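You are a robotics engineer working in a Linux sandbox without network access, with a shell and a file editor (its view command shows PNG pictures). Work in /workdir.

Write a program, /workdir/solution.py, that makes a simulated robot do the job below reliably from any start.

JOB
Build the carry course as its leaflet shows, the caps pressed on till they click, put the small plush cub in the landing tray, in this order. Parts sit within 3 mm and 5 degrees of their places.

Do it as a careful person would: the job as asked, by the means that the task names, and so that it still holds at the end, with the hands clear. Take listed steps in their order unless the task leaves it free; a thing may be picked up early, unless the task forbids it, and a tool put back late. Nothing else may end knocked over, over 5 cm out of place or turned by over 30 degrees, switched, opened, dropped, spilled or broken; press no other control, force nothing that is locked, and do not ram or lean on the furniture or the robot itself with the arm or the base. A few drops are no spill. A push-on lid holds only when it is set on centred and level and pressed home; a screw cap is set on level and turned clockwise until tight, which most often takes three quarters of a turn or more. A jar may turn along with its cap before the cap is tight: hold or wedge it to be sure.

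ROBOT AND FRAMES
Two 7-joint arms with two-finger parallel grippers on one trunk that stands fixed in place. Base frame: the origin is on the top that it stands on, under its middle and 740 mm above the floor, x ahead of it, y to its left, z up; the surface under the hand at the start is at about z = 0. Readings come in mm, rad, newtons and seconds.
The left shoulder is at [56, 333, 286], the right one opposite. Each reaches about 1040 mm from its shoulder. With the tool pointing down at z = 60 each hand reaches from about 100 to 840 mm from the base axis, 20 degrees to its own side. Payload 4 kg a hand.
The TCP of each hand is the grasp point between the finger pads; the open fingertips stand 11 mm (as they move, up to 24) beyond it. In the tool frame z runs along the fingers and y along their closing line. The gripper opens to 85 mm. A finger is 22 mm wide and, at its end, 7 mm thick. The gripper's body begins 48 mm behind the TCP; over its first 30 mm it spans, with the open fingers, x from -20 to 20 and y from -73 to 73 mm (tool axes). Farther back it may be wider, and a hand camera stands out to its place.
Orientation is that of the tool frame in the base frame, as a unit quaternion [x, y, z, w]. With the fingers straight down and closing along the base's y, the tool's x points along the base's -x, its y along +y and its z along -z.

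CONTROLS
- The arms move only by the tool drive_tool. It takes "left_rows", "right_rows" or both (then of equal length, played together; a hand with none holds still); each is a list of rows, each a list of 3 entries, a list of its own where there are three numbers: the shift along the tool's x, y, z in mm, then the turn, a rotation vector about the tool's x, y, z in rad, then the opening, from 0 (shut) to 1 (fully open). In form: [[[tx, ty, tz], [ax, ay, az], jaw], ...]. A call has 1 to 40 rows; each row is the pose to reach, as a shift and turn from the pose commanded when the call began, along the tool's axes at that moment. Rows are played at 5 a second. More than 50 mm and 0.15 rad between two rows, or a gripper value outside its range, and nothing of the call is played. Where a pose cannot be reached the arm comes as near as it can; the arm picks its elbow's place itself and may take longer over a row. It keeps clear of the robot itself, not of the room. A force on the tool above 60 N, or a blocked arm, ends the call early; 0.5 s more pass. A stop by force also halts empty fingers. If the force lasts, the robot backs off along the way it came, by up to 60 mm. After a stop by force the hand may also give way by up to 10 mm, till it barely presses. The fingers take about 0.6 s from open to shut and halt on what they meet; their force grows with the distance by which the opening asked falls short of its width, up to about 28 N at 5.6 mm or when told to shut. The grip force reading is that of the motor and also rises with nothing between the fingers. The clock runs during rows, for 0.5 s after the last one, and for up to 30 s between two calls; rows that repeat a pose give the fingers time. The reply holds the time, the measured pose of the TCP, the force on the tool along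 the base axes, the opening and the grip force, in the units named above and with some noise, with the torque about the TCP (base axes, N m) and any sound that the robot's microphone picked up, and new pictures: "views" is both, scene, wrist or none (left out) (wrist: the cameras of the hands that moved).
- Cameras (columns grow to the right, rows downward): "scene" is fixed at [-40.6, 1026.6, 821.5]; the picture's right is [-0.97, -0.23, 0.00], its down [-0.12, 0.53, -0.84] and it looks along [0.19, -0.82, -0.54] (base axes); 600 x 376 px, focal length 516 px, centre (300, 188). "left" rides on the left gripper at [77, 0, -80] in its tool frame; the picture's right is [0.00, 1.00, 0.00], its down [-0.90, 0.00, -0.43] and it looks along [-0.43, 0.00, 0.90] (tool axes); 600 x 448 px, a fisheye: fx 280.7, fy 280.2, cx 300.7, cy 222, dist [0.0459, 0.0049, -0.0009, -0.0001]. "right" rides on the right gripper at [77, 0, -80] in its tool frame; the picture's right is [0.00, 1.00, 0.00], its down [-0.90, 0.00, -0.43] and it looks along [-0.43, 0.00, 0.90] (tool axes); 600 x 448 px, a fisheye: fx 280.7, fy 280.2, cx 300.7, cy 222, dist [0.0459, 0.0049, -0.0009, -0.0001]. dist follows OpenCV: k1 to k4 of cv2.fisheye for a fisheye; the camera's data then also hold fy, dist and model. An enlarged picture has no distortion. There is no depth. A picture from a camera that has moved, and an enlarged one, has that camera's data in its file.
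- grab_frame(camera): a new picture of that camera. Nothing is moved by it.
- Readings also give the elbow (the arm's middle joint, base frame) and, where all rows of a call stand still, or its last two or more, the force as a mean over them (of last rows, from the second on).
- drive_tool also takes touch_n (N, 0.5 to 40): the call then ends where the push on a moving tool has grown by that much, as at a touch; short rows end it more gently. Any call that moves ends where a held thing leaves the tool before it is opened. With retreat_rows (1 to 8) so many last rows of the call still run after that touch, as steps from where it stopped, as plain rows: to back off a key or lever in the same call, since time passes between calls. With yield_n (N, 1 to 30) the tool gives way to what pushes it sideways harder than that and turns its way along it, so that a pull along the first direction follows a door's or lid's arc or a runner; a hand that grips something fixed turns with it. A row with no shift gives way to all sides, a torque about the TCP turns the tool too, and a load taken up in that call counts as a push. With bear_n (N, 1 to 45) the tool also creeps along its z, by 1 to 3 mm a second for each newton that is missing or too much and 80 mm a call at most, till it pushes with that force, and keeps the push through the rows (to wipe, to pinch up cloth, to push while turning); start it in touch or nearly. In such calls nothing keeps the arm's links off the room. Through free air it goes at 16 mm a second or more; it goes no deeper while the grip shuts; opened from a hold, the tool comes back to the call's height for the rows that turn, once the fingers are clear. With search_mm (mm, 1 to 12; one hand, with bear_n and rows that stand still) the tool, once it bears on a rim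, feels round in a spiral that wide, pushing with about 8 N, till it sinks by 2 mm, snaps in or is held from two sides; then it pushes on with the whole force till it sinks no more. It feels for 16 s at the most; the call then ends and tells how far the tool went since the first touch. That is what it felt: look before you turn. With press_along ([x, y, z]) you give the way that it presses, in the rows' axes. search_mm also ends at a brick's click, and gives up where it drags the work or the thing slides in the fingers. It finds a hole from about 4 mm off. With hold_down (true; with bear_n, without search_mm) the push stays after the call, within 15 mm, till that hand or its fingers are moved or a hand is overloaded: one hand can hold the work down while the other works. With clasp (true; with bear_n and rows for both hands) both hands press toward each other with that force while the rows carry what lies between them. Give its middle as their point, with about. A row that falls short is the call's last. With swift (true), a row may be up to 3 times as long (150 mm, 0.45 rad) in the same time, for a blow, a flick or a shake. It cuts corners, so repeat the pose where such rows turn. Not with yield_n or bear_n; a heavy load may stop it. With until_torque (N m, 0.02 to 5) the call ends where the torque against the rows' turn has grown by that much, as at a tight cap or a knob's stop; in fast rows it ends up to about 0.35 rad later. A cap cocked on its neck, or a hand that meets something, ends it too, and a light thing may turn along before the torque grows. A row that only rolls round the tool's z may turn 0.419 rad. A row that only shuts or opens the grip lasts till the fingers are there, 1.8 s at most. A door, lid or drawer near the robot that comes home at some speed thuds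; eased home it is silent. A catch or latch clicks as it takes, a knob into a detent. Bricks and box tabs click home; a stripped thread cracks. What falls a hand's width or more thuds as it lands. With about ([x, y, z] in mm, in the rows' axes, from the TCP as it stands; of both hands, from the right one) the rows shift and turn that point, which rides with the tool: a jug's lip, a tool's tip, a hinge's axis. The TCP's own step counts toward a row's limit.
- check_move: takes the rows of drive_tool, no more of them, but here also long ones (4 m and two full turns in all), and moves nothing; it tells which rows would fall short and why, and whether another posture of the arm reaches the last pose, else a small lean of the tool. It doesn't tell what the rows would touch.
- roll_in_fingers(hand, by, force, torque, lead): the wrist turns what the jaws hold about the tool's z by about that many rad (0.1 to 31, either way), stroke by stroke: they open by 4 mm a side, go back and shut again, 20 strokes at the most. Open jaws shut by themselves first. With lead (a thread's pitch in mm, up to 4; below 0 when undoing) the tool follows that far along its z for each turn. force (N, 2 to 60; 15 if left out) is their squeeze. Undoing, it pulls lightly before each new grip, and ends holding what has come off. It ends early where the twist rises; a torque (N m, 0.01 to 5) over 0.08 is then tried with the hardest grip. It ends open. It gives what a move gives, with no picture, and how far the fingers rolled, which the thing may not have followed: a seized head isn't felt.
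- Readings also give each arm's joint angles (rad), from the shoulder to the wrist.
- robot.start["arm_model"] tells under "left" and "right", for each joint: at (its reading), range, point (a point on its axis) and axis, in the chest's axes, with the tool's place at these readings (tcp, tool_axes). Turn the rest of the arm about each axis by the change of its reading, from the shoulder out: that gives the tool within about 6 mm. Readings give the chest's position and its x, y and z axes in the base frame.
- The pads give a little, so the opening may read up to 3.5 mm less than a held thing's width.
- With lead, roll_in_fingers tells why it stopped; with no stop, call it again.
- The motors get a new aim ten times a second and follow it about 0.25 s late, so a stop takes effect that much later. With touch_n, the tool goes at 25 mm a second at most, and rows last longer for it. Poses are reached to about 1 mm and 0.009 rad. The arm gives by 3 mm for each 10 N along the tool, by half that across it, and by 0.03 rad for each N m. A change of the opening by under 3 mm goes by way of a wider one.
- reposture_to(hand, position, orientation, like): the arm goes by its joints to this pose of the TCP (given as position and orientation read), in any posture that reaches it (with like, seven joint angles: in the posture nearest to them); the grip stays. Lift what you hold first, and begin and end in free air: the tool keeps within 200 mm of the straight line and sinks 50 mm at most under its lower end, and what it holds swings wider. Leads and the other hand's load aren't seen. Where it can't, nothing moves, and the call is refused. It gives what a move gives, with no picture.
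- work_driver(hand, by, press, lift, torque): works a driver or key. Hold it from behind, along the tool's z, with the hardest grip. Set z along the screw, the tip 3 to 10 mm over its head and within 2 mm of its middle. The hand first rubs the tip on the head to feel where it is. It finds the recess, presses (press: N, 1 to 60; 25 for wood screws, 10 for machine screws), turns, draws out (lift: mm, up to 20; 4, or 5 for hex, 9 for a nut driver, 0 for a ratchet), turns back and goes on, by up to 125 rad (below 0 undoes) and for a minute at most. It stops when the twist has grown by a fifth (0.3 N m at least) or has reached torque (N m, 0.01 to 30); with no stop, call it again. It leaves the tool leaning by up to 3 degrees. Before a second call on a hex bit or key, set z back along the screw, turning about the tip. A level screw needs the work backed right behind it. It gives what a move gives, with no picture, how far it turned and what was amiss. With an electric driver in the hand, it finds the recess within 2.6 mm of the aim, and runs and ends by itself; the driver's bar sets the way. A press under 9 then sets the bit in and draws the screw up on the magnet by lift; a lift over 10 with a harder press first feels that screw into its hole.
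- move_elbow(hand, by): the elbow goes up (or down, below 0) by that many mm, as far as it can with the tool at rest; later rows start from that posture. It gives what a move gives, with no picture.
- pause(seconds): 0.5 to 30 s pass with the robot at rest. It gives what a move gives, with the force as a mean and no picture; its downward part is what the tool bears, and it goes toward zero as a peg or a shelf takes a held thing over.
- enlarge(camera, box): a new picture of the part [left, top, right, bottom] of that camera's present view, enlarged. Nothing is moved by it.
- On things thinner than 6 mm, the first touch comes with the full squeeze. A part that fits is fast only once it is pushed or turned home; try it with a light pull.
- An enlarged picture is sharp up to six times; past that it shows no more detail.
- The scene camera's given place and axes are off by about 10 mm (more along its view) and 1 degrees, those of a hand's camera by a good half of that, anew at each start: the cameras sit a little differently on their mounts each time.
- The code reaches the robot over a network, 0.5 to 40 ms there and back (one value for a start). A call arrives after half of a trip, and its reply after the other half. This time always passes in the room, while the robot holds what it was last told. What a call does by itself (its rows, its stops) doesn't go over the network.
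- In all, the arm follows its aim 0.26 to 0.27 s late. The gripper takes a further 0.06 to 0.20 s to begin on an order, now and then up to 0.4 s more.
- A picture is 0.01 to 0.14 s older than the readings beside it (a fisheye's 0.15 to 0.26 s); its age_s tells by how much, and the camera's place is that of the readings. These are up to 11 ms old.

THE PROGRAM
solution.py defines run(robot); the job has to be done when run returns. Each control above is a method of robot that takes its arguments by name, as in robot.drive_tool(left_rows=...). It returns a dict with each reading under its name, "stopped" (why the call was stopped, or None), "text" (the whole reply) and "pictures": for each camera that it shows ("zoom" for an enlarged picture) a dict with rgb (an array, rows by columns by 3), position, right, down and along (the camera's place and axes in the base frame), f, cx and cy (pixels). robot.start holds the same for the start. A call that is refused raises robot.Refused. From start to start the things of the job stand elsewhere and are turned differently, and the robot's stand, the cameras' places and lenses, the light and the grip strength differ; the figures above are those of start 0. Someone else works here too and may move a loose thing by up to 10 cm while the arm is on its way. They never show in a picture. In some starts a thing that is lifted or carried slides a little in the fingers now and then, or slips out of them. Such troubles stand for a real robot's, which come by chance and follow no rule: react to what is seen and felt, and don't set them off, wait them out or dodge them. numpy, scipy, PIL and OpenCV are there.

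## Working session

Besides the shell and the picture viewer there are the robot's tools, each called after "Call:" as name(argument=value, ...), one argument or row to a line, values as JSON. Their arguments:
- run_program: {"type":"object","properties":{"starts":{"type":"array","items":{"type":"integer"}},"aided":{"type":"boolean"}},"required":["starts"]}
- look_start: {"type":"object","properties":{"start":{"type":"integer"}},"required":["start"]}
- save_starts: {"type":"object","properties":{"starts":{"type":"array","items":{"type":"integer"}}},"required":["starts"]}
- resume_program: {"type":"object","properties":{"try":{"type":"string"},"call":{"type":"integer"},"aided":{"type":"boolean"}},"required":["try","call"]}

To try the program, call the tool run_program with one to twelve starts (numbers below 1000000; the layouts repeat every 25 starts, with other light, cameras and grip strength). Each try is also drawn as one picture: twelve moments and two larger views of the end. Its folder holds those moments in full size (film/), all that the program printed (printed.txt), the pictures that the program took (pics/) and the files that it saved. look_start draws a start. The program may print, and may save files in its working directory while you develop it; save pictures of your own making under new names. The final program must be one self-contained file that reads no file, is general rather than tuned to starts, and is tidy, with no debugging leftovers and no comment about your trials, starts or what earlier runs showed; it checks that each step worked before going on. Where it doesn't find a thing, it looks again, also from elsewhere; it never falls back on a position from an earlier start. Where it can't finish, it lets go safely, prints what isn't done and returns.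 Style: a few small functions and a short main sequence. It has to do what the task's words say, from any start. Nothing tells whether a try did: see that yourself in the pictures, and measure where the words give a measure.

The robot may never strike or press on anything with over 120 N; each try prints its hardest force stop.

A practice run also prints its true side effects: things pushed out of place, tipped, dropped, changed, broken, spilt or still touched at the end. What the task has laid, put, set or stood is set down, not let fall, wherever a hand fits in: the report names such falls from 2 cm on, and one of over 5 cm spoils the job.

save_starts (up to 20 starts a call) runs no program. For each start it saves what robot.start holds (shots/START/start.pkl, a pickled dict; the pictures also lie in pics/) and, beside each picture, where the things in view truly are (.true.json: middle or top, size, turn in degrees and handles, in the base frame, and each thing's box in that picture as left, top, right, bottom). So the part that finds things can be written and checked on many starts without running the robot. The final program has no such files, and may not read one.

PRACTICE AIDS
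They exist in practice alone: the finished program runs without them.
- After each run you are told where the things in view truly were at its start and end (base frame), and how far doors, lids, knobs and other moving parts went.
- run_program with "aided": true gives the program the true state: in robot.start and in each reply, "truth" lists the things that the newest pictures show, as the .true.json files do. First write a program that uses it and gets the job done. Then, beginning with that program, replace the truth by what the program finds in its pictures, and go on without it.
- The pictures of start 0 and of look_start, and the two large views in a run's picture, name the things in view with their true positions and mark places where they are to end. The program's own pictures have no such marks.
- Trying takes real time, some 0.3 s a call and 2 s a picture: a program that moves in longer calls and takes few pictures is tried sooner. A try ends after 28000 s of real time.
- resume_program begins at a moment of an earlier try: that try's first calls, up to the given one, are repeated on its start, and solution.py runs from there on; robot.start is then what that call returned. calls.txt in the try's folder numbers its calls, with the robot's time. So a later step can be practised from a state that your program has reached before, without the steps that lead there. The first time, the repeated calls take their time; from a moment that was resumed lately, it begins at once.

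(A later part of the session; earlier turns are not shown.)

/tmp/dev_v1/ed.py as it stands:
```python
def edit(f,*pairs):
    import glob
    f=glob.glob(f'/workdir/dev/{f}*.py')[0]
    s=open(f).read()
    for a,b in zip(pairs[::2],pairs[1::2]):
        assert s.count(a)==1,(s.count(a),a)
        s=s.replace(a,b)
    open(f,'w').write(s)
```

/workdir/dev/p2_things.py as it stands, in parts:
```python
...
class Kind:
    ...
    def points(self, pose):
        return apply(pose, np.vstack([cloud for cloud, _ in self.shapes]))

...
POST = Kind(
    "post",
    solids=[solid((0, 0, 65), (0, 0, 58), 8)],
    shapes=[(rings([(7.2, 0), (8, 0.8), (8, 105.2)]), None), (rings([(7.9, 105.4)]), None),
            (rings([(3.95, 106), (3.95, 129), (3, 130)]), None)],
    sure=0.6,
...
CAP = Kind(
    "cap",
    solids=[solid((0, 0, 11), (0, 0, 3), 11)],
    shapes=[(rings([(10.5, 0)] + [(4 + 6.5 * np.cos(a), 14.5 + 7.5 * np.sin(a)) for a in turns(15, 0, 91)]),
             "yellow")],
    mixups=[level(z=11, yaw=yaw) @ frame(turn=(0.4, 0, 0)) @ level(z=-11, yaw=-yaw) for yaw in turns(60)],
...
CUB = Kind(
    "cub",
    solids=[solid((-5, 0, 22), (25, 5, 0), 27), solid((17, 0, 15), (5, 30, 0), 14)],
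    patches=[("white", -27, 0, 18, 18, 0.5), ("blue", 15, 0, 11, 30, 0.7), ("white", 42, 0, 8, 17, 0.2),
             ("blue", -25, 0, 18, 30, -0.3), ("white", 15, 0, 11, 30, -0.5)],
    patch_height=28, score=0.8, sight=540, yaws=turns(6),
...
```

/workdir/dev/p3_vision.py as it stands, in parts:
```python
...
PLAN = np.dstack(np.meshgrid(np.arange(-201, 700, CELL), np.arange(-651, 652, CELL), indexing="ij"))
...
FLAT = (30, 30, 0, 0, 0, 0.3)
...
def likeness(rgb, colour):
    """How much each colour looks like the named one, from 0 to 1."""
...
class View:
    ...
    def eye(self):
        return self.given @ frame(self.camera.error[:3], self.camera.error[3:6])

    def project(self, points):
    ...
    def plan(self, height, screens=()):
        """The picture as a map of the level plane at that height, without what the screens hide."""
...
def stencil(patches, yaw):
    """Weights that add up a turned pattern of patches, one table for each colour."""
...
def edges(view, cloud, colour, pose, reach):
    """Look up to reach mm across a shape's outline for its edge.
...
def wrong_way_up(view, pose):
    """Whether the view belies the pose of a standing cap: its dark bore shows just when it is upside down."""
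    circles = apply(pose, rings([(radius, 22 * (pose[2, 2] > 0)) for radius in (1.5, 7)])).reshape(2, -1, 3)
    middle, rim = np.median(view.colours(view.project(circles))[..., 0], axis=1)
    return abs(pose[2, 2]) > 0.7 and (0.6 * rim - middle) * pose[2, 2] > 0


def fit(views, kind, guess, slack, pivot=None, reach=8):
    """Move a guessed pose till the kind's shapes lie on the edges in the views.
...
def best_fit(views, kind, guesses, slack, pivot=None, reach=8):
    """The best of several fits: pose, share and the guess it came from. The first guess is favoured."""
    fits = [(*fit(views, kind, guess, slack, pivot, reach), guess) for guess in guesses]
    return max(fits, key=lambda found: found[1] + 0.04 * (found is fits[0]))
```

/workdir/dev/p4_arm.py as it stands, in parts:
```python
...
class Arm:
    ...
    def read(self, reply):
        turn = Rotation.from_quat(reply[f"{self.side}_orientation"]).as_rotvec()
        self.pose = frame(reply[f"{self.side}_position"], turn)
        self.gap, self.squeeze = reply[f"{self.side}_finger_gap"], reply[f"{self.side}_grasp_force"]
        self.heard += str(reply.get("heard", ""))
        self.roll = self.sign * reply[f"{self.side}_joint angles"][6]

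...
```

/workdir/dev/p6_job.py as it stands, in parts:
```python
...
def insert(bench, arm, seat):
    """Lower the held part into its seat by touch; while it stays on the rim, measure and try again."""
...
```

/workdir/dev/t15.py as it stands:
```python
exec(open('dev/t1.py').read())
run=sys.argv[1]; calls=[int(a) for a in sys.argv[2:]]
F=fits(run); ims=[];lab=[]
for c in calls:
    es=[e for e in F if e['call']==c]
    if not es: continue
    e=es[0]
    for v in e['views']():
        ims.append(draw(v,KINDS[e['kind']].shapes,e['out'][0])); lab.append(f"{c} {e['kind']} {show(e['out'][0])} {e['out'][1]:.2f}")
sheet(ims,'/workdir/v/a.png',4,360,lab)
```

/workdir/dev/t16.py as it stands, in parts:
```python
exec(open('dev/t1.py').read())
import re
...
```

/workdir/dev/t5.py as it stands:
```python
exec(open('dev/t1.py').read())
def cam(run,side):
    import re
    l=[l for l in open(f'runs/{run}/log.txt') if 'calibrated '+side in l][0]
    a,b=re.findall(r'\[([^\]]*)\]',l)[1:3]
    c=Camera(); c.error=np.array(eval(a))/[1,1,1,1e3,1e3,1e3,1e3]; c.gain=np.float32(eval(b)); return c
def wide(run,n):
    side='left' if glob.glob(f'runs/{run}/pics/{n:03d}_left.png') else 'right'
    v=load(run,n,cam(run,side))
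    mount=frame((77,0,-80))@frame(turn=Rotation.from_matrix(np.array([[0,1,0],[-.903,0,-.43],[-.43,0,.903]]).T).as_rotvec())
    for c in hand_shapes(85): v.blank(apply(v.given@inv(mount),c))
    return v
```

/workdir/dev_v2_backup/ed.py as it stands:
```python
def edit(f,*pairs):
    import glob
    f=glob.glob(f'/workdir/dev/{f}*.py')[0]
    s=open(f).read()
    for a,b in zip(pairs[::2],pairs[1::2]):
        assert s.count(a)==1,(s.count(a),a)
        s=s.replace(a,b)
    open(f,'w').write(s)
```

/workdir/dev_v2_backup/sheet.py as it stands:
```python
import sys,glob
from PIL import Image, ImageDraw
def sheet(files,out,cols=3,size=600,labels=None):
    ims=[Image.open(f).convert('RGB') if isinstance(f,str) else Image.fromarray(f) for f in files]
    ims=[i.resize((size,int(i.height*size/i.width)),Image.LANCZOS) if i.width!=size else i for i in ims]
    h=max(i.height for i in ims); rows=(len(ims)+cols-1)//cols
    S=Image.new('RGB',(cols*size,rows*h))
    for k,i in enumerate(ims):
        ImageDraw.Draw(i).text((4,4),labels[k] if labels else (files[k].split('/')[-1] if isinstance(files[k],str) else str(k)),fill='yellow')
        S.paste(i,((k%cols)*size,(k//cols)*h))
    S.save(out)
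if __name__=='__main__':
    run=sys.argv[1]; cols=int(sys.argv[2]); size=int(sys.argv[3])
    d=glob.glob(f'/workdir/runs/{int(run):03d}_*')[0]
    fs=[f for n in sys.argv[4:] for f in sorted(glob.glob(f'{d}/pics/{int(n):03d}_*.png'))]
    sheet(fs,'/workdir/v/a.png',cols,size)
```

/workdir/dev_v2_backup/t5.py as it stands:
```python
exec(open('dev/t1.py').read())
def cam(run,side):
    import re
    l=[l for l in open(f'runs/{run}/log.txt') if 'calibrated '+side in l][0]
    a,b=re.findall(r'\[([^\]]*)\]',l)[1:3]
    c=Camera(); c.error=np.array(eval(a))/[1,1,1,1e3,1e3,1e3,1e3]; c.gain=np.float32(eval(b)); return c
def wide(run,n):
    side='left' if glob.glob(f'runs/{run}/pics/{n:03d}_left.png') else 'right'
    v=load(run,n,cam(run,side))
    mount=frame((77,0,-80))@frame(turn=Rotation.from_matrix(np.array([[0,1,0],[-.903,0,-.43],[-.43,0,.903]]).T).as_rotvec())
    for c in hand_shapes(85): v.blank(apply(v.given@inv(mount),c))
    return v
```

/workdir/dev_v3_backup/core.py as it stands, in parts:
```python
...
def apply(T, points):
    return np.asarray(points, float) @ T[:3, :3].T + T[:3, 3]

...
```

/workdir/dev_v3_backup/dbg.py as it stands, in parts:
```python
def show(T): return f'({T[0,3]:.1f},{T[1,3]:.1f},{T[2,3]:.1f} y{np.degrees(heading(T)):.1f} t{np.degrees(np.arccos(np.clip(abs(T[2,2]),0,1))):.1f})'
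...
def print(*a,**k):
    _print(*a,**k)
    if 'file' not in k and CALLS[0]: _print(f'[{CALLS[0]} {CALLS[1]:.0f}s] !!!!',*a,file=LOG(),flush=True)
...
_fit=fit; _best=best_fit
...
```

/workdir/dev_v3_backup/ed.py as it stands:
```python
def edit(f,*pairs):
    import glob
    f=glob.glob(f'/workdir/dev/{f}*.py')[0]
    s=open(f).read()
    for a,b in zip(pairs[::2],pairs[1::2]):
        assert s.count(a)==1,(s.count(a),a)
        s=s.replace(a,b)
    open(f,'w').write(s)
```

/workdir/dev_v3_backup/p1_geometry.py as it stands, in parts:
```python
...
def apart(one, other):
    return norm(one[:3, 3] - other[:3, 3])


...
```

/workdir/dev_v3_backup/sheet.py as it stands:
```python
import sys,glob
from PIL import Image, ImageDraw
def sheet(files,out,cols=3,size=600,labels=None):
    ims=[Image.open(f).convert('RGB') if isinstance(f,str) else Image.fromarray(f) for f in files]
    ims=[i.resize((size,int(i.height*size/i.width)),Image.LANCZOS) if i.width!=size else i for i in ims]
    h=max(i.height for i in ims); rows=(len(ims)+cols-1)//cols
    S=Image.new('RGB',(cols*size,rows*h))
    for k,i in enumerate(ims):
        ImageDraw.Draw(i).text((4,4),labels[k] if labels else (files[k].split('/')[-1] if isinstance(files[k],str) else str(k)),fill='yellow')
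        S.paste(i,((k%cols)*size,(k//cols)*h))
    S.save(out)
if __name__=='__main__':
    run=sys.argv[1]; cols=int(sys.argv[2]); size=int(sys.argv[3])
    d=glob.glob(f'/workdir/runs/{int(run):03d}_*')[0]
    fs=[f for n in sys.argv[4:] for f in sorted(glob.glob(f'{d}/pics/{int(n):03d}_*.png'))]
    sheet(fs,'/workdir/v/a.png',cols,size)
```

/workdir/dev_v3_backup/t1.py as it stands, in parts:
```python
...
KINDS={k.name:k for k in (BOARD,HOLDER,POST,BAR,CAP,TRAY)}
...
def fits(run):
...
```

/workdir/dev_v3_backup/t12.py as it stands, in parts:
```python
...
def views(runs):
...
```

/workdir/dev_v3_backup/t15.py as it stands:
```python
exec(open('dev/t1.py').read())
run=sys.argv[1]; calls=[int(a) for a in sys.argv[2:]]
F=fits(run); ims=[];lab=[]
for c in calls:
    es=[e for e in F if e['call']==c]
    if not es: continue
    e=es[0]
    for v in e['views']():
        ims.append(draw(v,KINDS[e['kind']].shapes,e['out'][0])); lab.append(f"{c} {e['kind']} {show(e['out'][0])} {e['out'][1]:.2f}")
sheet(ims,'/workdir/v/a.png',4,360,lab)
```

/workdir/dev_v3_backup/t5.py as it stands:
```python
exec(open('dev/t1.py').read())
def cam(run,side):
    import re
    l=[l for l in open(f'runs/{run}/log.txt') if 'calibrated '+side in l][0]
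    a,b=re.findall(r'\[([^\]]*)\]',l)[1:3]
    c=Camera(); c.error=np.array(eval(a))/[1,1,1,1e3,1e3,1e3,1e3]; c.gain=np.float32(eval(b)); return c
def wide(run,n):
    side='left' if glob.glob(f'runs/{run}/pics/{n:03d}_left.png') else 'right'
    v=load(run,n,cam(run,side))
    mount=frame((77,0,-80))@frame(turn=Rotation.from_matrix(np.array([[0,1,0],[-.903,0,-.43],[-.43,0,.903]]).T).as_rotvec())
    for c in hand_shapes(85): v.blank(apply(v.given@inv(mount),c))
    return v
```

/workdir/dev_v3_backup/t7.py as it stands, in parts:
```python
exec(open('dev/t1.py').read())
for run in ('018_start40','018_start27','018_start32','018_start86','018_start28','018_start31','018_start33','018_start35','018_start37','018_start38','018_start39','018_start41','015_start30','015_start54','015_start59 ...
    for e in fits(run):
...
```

View /workdir/v/a.png

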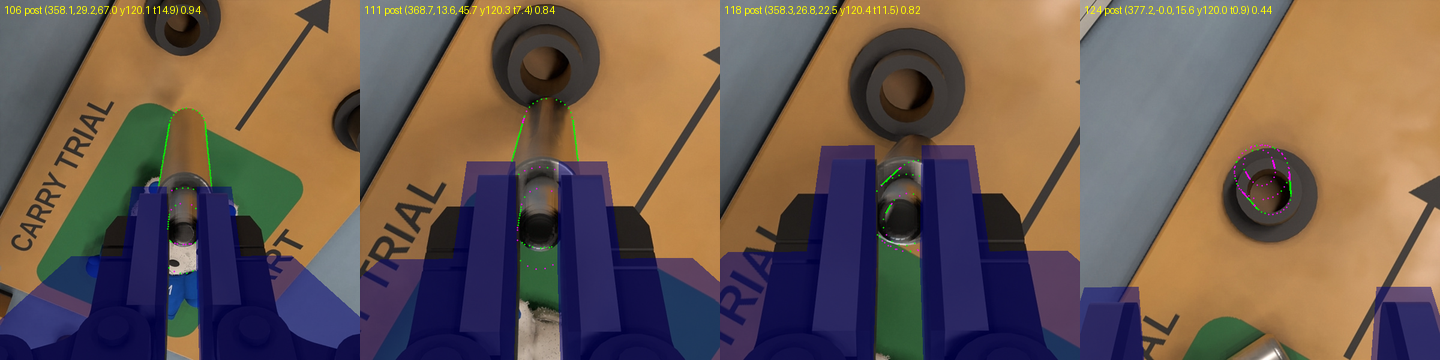

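```bash
cd /workdir; cat > dev/t18.py <<'E'
exec(open('dev/t1.py').read())
def count(views,kind,pose):
    n=m=0
    for v in views:
        for s in kind.shapes:
            e=edges(v,*s,pose,0.8); uv=v.project(apply(pose,e[:,:3]))
            ok=e[:,7]*(abs(((uv-e[:,3:5])*e[:,5:7]).sum(1))<max(1,0.5*v.data['f']/apart(v.eye(),pose)))
            n+=len(e); m+=ok.sum()
    return int(m),n
for run,calls in (('025_start56',(106,111)),('018_start32',(90,95))):
    for e in fits(run):
        if e['call'] in calls:
            vs=e['views'](); print(run,e['call'],len(e.get('guesses',[0])))
            out=[]
            for g in e.get('guesses',[e['guess']]):
                p,s=_fit(vs,POST,g,e['slack'],e['pivot'],e['reach'])
                out.append((s,show(g),show(p),count(vs,POST,p)))
            for o in sorted(out,reverse=True)[:9]: print('  %.2f'%o[0],*o[1:])
E
python3 dev/t18.py
```

```text
025_start56 106 23
  0.95 (363.7,24.0,63.9 y119.9 t11.4) (358.1,29.2,67.0 y120.1 t14.9) (139, 148)
  0.93 (362.7,25.7,54.1 y119.9 t11.4) (355.8,33.2,56.9 y120.1 t16.3) (164, 180)
  0.93 (364.2,23.1,68.8 y119.9 t11.4) (358.3,28.8,68.1 y120.1 t15.0) (137, 147)
  0.92 (363.2,24.9,59.0 y119.9 t11.4) (355.9,32.9,57.7 y120.1 t16.4) (166, 180)
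  0.92 (350.7,46.7,66.8 y119.9 t22.9) (357.8,29.8,65.7 y120.2 t14.8) (137, 150)
  0.90 (349.7,48.4,62.2 y119.9 t22.9) (357.4,30.4,64.1 y120.2 t14.8) (140, 153)
  0.90 (351.6,45.0,71.4 y119.9 t22.9) (358.0,29.5,68.4 y120.2 t15.5) (133, 147)
  0.89 (364.7,22.3,73.7 y119.9 t11.4) (359.9,26.0,75.1 y120.1 t13.9) (116, 129)
  0.83 (352.6,43.3,76.0 y119.9 t22.9) (358.4,28.8,72.5 y120.2 t15.7) (114, 137)
025_start56 111 60
  0.89 (351.0,46.2,50.2 y120.3 t23.1) (352.4,46.8,53.3 y120.1 t22.6) (158, 174)
  0.84 (349.0,49.6,41.0 y120.3 t23.1) (350.6,50.0,44.5 y120.1 t22.7) (147, 179)
  0.83 (363.5,24.7,37.1 y120.2 t11.7) (367.7,15.0,37.5 y120.3 t7.7) (122, 151)
  0.83 (363.0,25.6,32.2 y120.2 t11.7) (367.5,15.4,34.8 y120.3 t7.5) (124, 152)
  0.81 (364.5,23.0,46.9 y120.2 t11.7) (368.7,13.4,45.4 y120.3 t7.4) (114, 136)
  0.81 (365.0,22.1,51.8 y120.2 t11.7) (368.7,13.5,48.9 y120.3 t7.9) (104, 129)
  0.80 (364.0,23.9,42.0 y120.2 t11.7) (368.5,13.8,43.2 y120.3 t7.1) (111, 137)
  0.80 (352.9,42.8,59.3 y120.3 t23.1) (353.3,42.5,62.4 y120.3 t22.5) (91, 108)
  0.73 (348.0,51.3,36.4 y120.3 t23.1) (349.7,51.8,39.6 y120.1 t22.4) (78, 137)
018_start32 90 50
  0.78 (369.8,16.9,53.9 y120.0 t11.5) (371.8,17.1,54.7 y119.8 t10.5) (81, 108)
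  0.77 (369.8,16.9,48.9 y120.0 t11.5) (370.9,18.6,48.6 y119.9 t11.8) (83, 111)
  0.76 (369.8,16.9,58.9 y120.0 t11.5) (371.7,17.1,57.8 y119.8 t11.2) (81, 106)
  0.75 (369.8,16.9,43.9 y120.0 t11.5) (370.5,19.3,40.7 y119.9 t12.1) (91, 127)
  0.75 (369.8,16.9,38.9 y120.0 t11.5) (370.3,19.6,39.8 y119.9 t12.0) (98, 127)
  0.73 (369.8,16.9,28.9 y120.0 t11.5) (368.6,22.5,31.4 y119.9 t13.7) (109, 149)
  0.72 (369.8,16.9,33.9 y120.0 t11.5) (368.7,22.3,32.2 y119.9 t13.8) (108, 147)
  0.69 (362.0,30.6,63.7 y120.0 t22.9) (360.7,33.9,69.1 y119.8 t25.2) (42, 61)
  0.67 (362.0,30.6,68.7 y120.0 t22.9) (361.8,32.7,71.6 y119.7 t24.5) (37, 60)
018_start32 95 50
  0.74 (367.4,19.5,49.7 y119.5 t11.9) (367.0,19.9,50.6 y119.5 t11.8) (53, 71)
  0.74 (358.3,35.8,50.0 y119.3 t23.4) (360.2,31.8,48.1 y119.4 t20.9) (46, 75)
  0.69 (358.3,35.8,45.0 y119.3 t23.4) (356.9,38.6,46.3 y119.3 t25.0) (33, 55)
  0.68 (367.4,19.5,39.7 y119.5 t11.9) (364.6,23.2,38.0 y119.6 t14.0) (62, 95)
  0.67 (367.4,19.5,29.7 y119.5 t11.9) (364.0,23.9,34.0 y119.6 t13.7) (67, 102)
  0.66 (367.4,19.5,34.7 y119.5 t11.9) (364.3,23.5,36.2 y119.6 t13.8) (66, 98)
  0.61 (358.3,35.8,40.0 y119.3 t23.4) (354.3,41.6,44.9 y119.4 t26.8) (63, 112)
  0.58 (367.4,19.5,44.7 y119.5 t11.9) (365.1,22.6,40.6 y119.6 t14.2) (49, 84)
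  0.56 (358.3,35.8,15.0 y119.3 t23.4) (358.2,33.8,15.2 y119.5 t22.4) (102, 175)
```

```bash
cd /workdir; cp -r dev dev_v4_backup; python3 - <<'E'
import sys; sys.path.insert(0,'dev')
from ed import edit
edit('p3_',
'''    let the camera's error be learnt too. Gives the pose and the share of outline that was found.
''','''    let the camera's error be learnt too. Gives the pose, the share of the outline in sight that
    was found, and the number of points in sight.
''',
'''    return pose, share / 2 if kind is CAP and wrong_way_up(views[0], pose) else share
''','''    return pose, share / 2 if kind is CAP and wrong_way_up(views[0], pose) else share, len(found)
''',
'''    """The best of several fits: pose, share and the guess it came from. The first guess is favoured."""
    fits = [(*fit(views, kind, guess, slack, pivot, reach), guess) for guess in guesses]
    return max(fits, key=lambda found: found[1] + 0.04 * (found is fits[0]))
''','''    """The pose and the share of the best borne out of several fits. The first guess is favoured."""
    fits = [fit(views, kind, guess, slack, pivot, reach) for guess in guesses]
    return max(fits, key=lambda found: (found[1] + 0.04 * (found is fits[0])) * np.sqrt(found[2]))[:2]
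''')
edit('p5_',
'pose, share, _ = best_fit(views, kind, guesses, slack)','pose, share = best_fit(views, kind, guesses, slack)',
'pose, share, _ = best_fit(views, kind, others','pose, share = best_fit(views, kind, others',
'first, share, _ = best_fit','first, share = best_fit',
'arm.board, share, _ = best_fit','arm.board, share = best_fit',
'(fit([view], kind, spot, FLAT) if','(best_fit([view], kind, [spot], FLAT) if')
edit('p6_','pose, share, _ = best_fit','pose, share = best_fit')
edit('dbg','guess=out[2],','guess=guesses[0],')
E
cat > dev/t19.py <<'E'
exec(open('dev/t1.py').read())
import gc
for d in sorted(glob.glob('runs/'+sys.argv[1]+'*')):
  run=d.split('/')[-1]; n=0
  for e in fits(run):
    if len(e.get('guesses',[]))<2 or e['kind'] not in KINDS: continue
    vs=e['views'](); k=KINDS[e['kind']]
    fs=[_fit(vs,k,g,e['slack'],e['pivot'],e['reach']) for g in e['guesses']]
    a=max(fs,key=lambda f:f[1]+0.04*(f is fs[0])); b=max(fs,key=lambda f:(f[1]+0.04*(f is fs[0]))*np.sqrt(f[2]))
    n+=1
    if abs(k.points(a[0]).mean(0)-k.points(b[0]).mean(0)).max()>1.0 and max(a[1],b[1])>0.4:
        print(run,e['call'],e['kind'],'held' if e['pivot'] is not None else 'flat' if e['slack'][2]==0 else 'loose',show(a[0]),'%.2f'%a[1],a[2],'->',show(b[0]),'%.2f'%b[1],b[2],flush=True)
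  print(run,n,flush=True); gc.collect()
E
(timeout 560 python3 dev/t19.py 023 > v/t19a.txt 2>&1 &  timeout 560 python3 dev/t19.py 022 > v/t19b.txt 2>&1; wait); cat v/t19a.txt v/t19b.txt | cut -c1-170
```

```text
023_start111 623 cap loose (162.9,93.7,12.7 y166.9 t81.3) 0.56 39 -> (145.9,96.6,10.7 y-8.0 t85.1) 0.55 42
023_start111 88
023_start128 30
023_start134 111
023_start136 43
022_start103 22
022_start109 14
022_start113 20
022_start117 20
022_start118 16
022_start119 16
022_start27 16
022_start32 19
022_start40 17
022_start86 44
```

```bash
cd /workdir; cat > dev/t20.py <<'E'
exec(open('dev/t5.py').read())
ims=[];lab=[]
for r,p,ns in (('54',(314,1,153),(930,936)),('56',(316,-224,43),(1251,1255)),('57',(309,63,47),(1340,1347)),('59',(210,75,36),(969,976)),('60',(338,-81,56),(675,))):
    run='025_start'+r
    for n in ns:
        v=wide(run,n); pl=v.plan(p[2]); i,j=((np.array(p[:2])-PLAN[0,0])/3).astype(int)
        w=pl[i-35:i+35,j-35:j+35]
        m=np.dstack([likeness(w,'white'),likeness(w,'white'),likeness(w,'blue')])*255
        ims+=[np.nan_to_num(w).clip(0,255).astype(np.uint8),m.astype(np.uint8)]; lab+=[f'{r} {n}']*2
sheet(ims,'v/a.png',6,280,lab)
E
python3 dev/t20.py
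```

```text
(no output)
```

View /workdir/v/a.png

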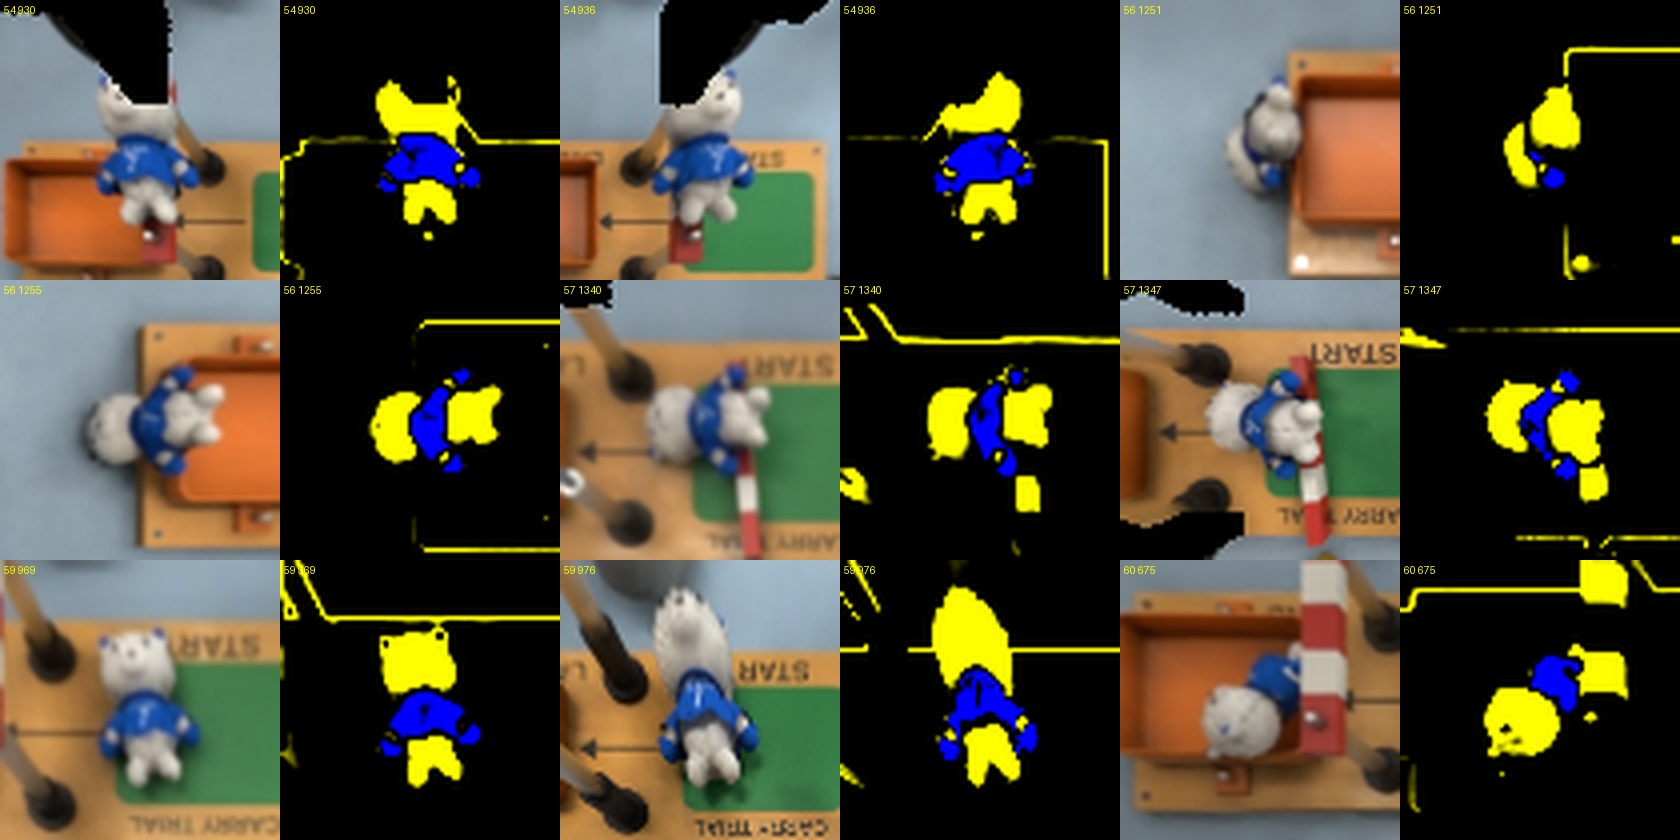

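```bash
cd /workdir; cat > dev/t21.py <<'E'
exec(open('dev/t5.py').read())
def scores(v,floor):
    plan=v.plan(floor+CUB.patch_height); maps={c:likeness(plan,c) for c in('white','blue')}
    s=np.array([sum(cv2.filter2D(maps[c],-1,t,borderType=cv2.BORDER_CONSTANT) for c,t in stencil(CUB.patches,y).items()) for y in CUB.yaws])
    k,i,j=np.unravel_index(s.argmax(),s.shape); return PLAN[i,j],round(np.degrees(CUB.yaws[k])),round(float(s.max()),2)
for r,ns in (('54',(930,936)),('56',(1251,1255)),('57',(1340,1347)),('59',(960,969,976,980)),('60',(675,))):
    for n in ns:
        v=wide('025_start'+r,n); print(r,n,v.eye()[:3,3],[scores(v,f) for f in (0,16,40)])
E
python3 dev/t21.py; grep -A90 "DROPPED cub" runs/025_start59/log.txt | grep -E "sight cub|chosen|!!!" | cut -c1-150; grep -E "cub" runs/025_start59/printed.txt | head -3;  grep -E "^(9[5-9][0-9])" runs/025_start59/calls.txt | cut -c1-140 | head -40
```

```text
54 930 [473.73 150.86 428.33] [(array([246, -66]), 0, 1.14), (array([255, -57]), 0, 1.16), (array([267, -51]), 12, 1.17)]
54 936 [ 479.36 -150.24  437.89] [(array([243,  72]), 0, 1.14), (array([252,  66]), 354, 1.16), (array([267,  51]), 0, 1.21)]
56 1251 [ 487.11 -145.59  436.42] [(array([ 618, -345]), 84, 0.67), (array([ 606, -336]), 78, 0.67), (array([ 597, -324]), 78, 0.68)]
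56 1255 [ 387.07 -425.38  436.67] [(array([ 309, -198]), 276, 0.99), (array([ 312, -207]), 276, 0.93), (array([ 318, -219]), 276, 0.84)]
57 1340 [480.29 148.75 444.24] [(array([297,  75]), 270, 0.92), (array([303,  78]), 270, 0.87), (array([315,  84]), 270, 0.8)]
57 1347 [305.3  170.65 235.44] [(array([312,  63]), 258, 0.82), (array([312,  72]), 258, 0.71), (array([609,  -3]), 222, 0.52)]
59 960 [313.08  93.5   65.91] [(array([66, 33]), 60, 0.95), (array([165,  54]), 6, 0.64), (array([153, 276]), 42, 0.5)]
59 969 [479.39 158.8  427.28] [(array([201,  72]), 12, 1.21), (array([213,  75]), 12, 1.17), (array([228,  81]), 12, 1.11)]
59 976 [365.72 115.89 136.09] [(array([183,  75]), 0, 1.08), (array([210,  75]), 6, 1.02), (array([249,  84]), 6, 0.76)]
59 980 [315.5   93.69  66.17] [(array([63, 66]), 312, 0.91), (array([168,  54]), 6, 0.66), (array([213,   0]), 126, 0.52)]
60 675 [480.45 144.91 439.85] [(array([324, -93]), 126, 1.08), (array([330, -84]), 126, 1.04), (array([339, -72]), 126, 1.0)]
[474 670s] !!!! the cub is not in the fingers; trying again
[491 704s] sight cub (171.0,60.0,16.0 y-18.0 t0.0)
[491 704s] sight cub (171.0,60.0,16.0 y-18.0 t0.0)
[500 726s] chosen left 17.62 (39.2,164.8,42.4 y119.9 t24.0) (219.9,-142.9,62.4 y89.9 t24.0) 85
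[505 736s] chosen right 14.97 (18.4,180.1,40.0 y179.9 t0.0) (219.3,-137.9,60.0 y-90.0 t0.0) 85
[506 736s] chosen right 14.63 (154.2,65.5,58.4 y-18.0 t24.0) (11.7,179.1,42.4 y-0.0 t24.0) 68
[518 755s] !!!! the cub is no longer where it was; trying again
[529 775s] sight cub (171.0,60.0,16.0 y-18.0 t0.0)
[529 775s] sight cub (171.0,60.0,16.0 y-18.0 t0.0)
[538 797s] chosen left 17.62 (39.2,164.8,42.4 y119.9 t24.0) (219.9,-142.9,62.4 y89.9 t24.0) 85
[543 806s] chosen right 14.97 (18.4,180.1,40.0 y179.9 t0.0) (219.3,-137.9,60.0 y-90.0 t0.0) 85
[544 806s] chosen right 20.63 (154.2,65.5,58.4 y-18.0 t24.0) (11.7,179.1,42.4 y-0.0 t24.0) 68
[556 826s] !!!! the cub is no longer where it was; trying again
[567 846s] sight cub (171.0,60.0,16.0 y-18.0 t0.0)
[567 846s] sight cub (171.0,60.0,16.0 y-18.0 t0.0)
[576 868s] chosen left 17.62 (39.2,164.8,42.4 y119.9 t24.0) (219.9,-142.9,62.4 y89.9 t24.0) 85
[581 877s] chosen right 14.97 (18.4,180.1,40.0 y179.9 t0.0) (219.3,-137.9,60.0 y-90.0 t0.0) 85
[582 877s] chosen right 26.63 (154.2,65.5,58.4 y-18.0 t24.0) (11.7,179.1,42.4 y-0.0 t24.0) 68
[593 897s] !!!! the cub is no longer where it was; trying again
the cub is not in the fingers; trying again
the cub is no longer where it was; trying again
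the cub is no longer where it was; trying again
```

```bash
cd /workdir; head -3 runs/025_start59/calls.txt; grep -E "grab_frame" runs/025_start59/calls.txt | awk '$0 ~ /(6[6-9][0-9]|7[0-9][0-9])\.[0-9]/' | head -12; tail -c 600 runs/025_start59/calls.txt
```

```text
1 0.1 s check_move
2 1.0 s drive_tool
3 1.8 s drive_tool
470 662.3 s grab_frame
485 690.4 s grab_frame
491 704.3 s grab_frame
513 746.6 s grab_frame
518 755.4 s grab_frame
529 774.7 s grab_frame
1474.5 s drive_tool
901 1474.5 s check_move
902 1476.5 s drive_tool
903 1477.7 s drive_tool
904 1479.7 s reposture_to
905 1480.8 s drive_tool
906 1480.9 s grab_frame
907 1485.0 s check_move
908 1485.9 s drive_tool
909 1486.0 s check_move
910 1488.3 s drive_tool
911 1489.0 s drive_tool
912 1490.2 s drive_tool
913 1490.2 s grab_frame
914 1492.4 s drive_tool
915 1496.6 s drive_tool
916 1497.7 s drive_tool
917 1497.8 s grab_frame
918 1499.3 s drive_tool
919 1500.5 s drive_tool
920 1503.0 s drive_tool
921 1503.0 s check_move
922 1505.1 s drive_tool
923 1506.4 s drive_tool
924 1510.9 s reposture_to
```

```bash
cd /workdir; cat >> dev/t5.py <<'E'
def picno(run,call):
    cs=[int(l.split()[0]) for l in open(f'runs/{run}/calls.txt') if l.split()[-1] in('grab_frame','enlarge')]
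    fs=sorted({int(f.split('/')[-1].split('_')[0]) for f in glob.glob(f'runs/{run}/pics/*.png')}-{0})
    assert len(cs)==len(fs),(len(cs),len(fs))
    return fs[cs.index(call)]
E
cat > dev/t22.py <<'E'
exec(open('dev/t5.py').read())
run=sys.argv[1]; ims=[];lab=[]
for c in map(int,sys.argv[2:]):
    n=picno(run,c); f=glob.glob(f'runs/{run}/pics/{n:03d}_*.png')[0]
    ims.append(f); lab.append(f'{c} '+f.split('/')[-1])
sheet(ims,'v/a.png',3,600,lab)
E
python3 dev/t22.py 025_start59 485 491 513
```

```text
(no output)
```

View /workdir/v/a.png

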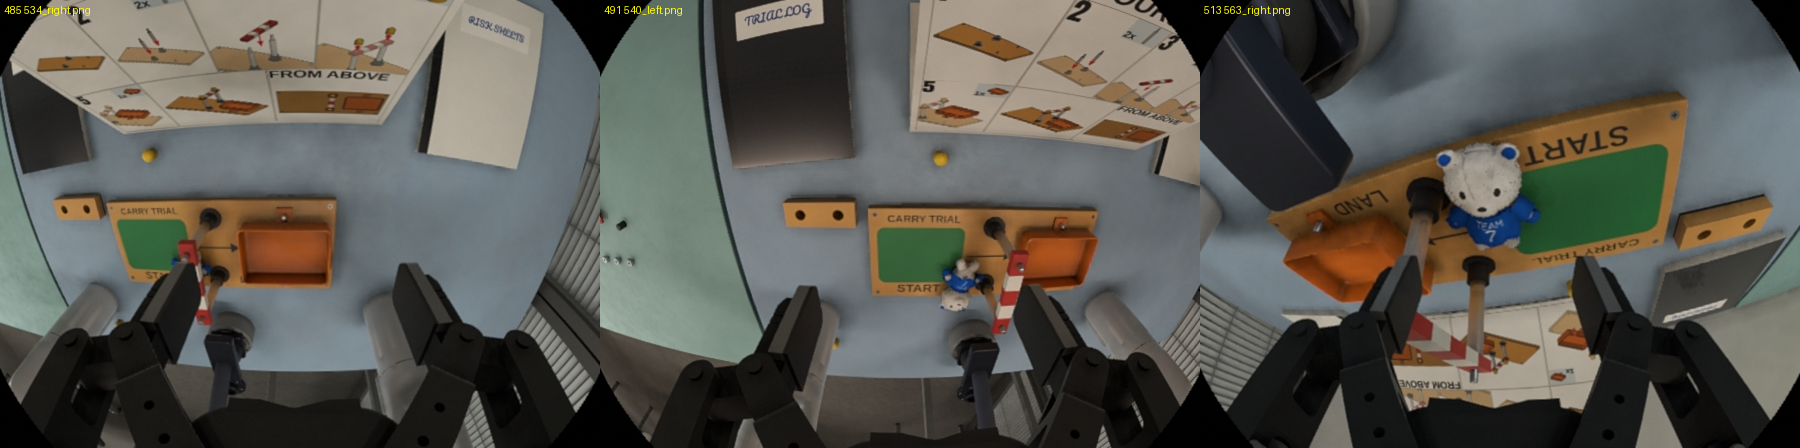

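```bash
cd /workdir; grep -A40 "DROPPED tray" runs/025_start58/log.txt | grep -vE "drive|sight (cub|cap|book)" | cut -c1-190 | head -50; echo; grep -A22 "DROPPED crossbar" runs/025_start57/log.txt | grep -vE "drive|sight (cub|cap|book)" | cut -c1-190 | head -40
```

```text
[301 421s] DROPPED tray (331.8,-193.2,71.9 y82.4 t0.3) None
[302 422s] !!!! the tray is not in the fingers; trying again
[313 435s]   first tray (318.8,-125.6,16.0 y90.0 t0.0) (319.0,-125.7,16.7 y90.1 t8.4) 0.17
[315 436s]   first tray (279.8,-353.0,3.1 y60.0 t1.0) (289.3,-342.3,2.8 y61.6 t0.9) 0.01
[317 438s]   first tray (318.0,-219.0,0.0 y90.0 t0.0) (322.7,-216.1,8.1 y88.8 t8.8) 0.16
[319 439s]   first tray (363.0,-222.0,0.0 y55.0 t0.0) (355.1,-221.6,0.6 y59.4 t1.9) 0.04
[321 440s]   first tray (336.0,-261.0,0.0 y175.0 t0.0) (336.9,-261.7,-4.0 y174.9 t15.3) 0.14
[323 442s]   first tray (291.0,-255.0,0.0 y135.0 t0.0) (287.7,-252.3,-2.5 y132.0 t19.5) 0.05
[325 443s]   first tray (345.0,-174.0,16.0 y170.0 t0.0) (349.2,-170.3,15.1 y171.4 t1.9) 0.08
[327 444s]   first tray (300.0,-180.0,16.0 y165.0 t0.0) (298.4,-180.8,17.0 y161.0 t4.9) 0.05
[335 459s]   first tray (318.8,-125.6,16.0 y90.0 t0.0) (320.8,-123.5,20.2 y90.7 t7.7) 0.13
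[337 460s]   first tray (279.8,-353.0,3.1 y60.0 t1.0) (279.9,-353.1,3.1 y63.9 t0.9) 0.0
[345 473s]   first tray (318.8,-125.6,16.0 y90.0 t0.0) (320.4,-122.9,13.3 y97.3 t9.8) 0.16
[347 474s]   first tray (279.8,-353.0,3.1 y60.0 t1.0) (282.9,-354.7,3.0 y58.7 t0.8) 0.0
[349 476s]   first tray (336.0,-222.0,0.0 y80.0 t0.0) (332.8,-221.5,0.4 y81.3 t6.3) 0.31
[353 480s] located tray (334.0,-224.1,2.2 y78.7 t5.5) 0.22 (334.3,-223.2,0.0 y78.7 t0.0) 0.14
[355 483s]   first tray (309.0,-258.0,0.0 y160.0 t0.0) (304.6,-255.2,-0.1 y157.7 t5.0) 0.04
[357 484s]   first tray (354.0,-264.0,0.0 y25.0 t0.0) (354.0,-262.6,0.9 y25.8 t2.1) 0.05
[359 486s]   first tray (339.0,-180.0,16.0 y170.0 t0.0) (342.0,-177.6,11.8 y172.0 t1.6) 0.1
[361 487s]   first tray (297.0,-201.0,16.0 y50.0 t0.0) (305.0,-209.9,19.1 y51.5 t3.0) 0.04
[363 488s]   first tray (378.0,-204.0,16.0 y85.0 t0.0) (380.3,-202.8,16.1 y84.5 t0.3) 0.02
[371 501s]   first tray (318.8,-125.6,16.0 y90.0 t0.0) (320.3,-126.6,16.1 y90.8 t10.9) 0.15
[373 502s]   first tray (279.8,-353.0,3.1 y60.0 t1.0) (279.8,-353.0,3.1 y60.0 t1.0) 0.0
[375 504s]   first tray (339.0,-168.0,16.0 y165.0 t0.0) (338.7,-170.4,8.9 y169.6 t8.6) 0.08
[381 514s]   first tray (318.8,-125.6,16.0 y90.0 t0.0) (318.2,-126.4,16.5 y94.2 t3.1) 0.16

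[173 254s] DROPPED crossbar (340.7,314.4,107.0 y66.0 t0.1) thud
[174 255s] !!!! the crossbar is not in the fingers; trying again
[185 277s] sight crossbar (337.5,326.1,0.0 y71.3 t0.0)
[187 282s]   first crossbar (319.6,-0.8,121.0 y-0.3 t0.0) (318.5,-0.9,118.2 y-0.7 t4.9) 0.07
[189 284s]   first crossbar (311.8,359.7,0.0 y79.5 t0.0) (312.7,354.8,-0.5 y80.1 t1.6) 0.02
[191 285s]   first crossbar (337.5,326.1,0.0 y71.3 t0.0) (335.8,326.2,-0.2 y71.4 t1.7) 0.99
[195 289s] located crossbar (336.0,325.7,0.3 y71.4 t0.3) 0.97 (336.1,326.0,0.0 y71.4 t0.0) 0.94
[195 289s] offers [('right', 60, 9.2), ('left', 60, 8.5)]
[200 303s] chosen left 8.54 (336.1,326.0,29.0 y-108.6 t0.0) (319.6,-0.8,150.0 y179.7 t0.0) 38
[206 308s] measure crossbar (336.1,326.0,0.0 y71.4 t0.0) -> (337.2,326.1,0.0 y71.1 t0.0) 1.0
[211 315s] measure crossbar (337.2,326.1,0.0 y71.1 t0.0) -> (337.4,326.0,0.0 y71.1 t0.0) 1.0
[212 316s] gripped (336.6,325.4,28.3 y-108.8 t0.2) 22.0 33.5 -0.56
[214 323s] DROPPED crossbar (319.6,-0.8,172.0 y-0.3 t0.0) thud
[215 324s] !!!! the crossbar is not in the fingers; trying again
[228 350s]   first crossbar (319.6,-0.8,121.0 y-0.3 t0.0) (319.1,-2.1,112.1 y0.5 t3.3) 0.11
[230 351s]   first crossbar (337.4,326.0,0.0 y71.1 t0.0) (337.4,326.0,0.0 y71.1 t0.0) 0.0
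[232 353s]   first crossbar (333.0,96.0,16.0 y5.0 t0.0) (330.9,96.6,26.6 y4.9 t8.6) 0.25
[234 354s]   first crossbar (393.0,99.0,16.0 y5.0 t0.0) (388.9,92.5,20.5 y2.6 t11.1) 0.21
[240 368s] sight crossbar (329.4,96.8,16.0 y4.8 t0.0)
[242 373s]   first crossbar (319.6,-0.8,121.0 y-0.3 t0.0) (317.8,-0.8,120.0 y-3.3 t4.4) 0.03
[244 374s]   first crossbar (337.4,326.0,0.0 y71.1 t0.0) (337.4,326.0,0.0 y71.1 t0.0) 0.0
[246 375s]   first crossbar (329.4,96.8,16.0 y4.8 t0.0) (332.1,98.0,26.7 y4.6 t0.8) 0.44
[250 379s] located crossbar (331.9,96.4,26.4 y4.7 t6.3) 0.43 (329.2,93.6,16.0 y4.7 t0.0) 0.21
[252 383s]   first crossbar (330.0,93.0,16.0 y5.0 t0.0) (330.5,97.0,23.6 y4.5 t1.9) 0.45
[256 387s] located crossbar (332.0,97.0,27.0 y4.7 t4.0) 0.45 (329.1,93.6,16.0 y4.7 t0.0) 0.2
```

```bash
cd /workdir; python3 dev/t15.py 025_start58 317 349 353; cp v/a.png v/b.png; python3 dev/t22.py 025_start58 311 333 343;  python3 - <<'E'
from PIL import Image
a=Image.open('/workdir/v/a.png'); b=Image.open('/workdir/v/b.png')
S=Image.new('RGB',(max(a.width,b.width),a.height+b.height)); S.paste(a,(0,0)); S.paste(b,(0,a.height)); S.save('/workdir/v/a.png')
E
```

```text
(no output)
```

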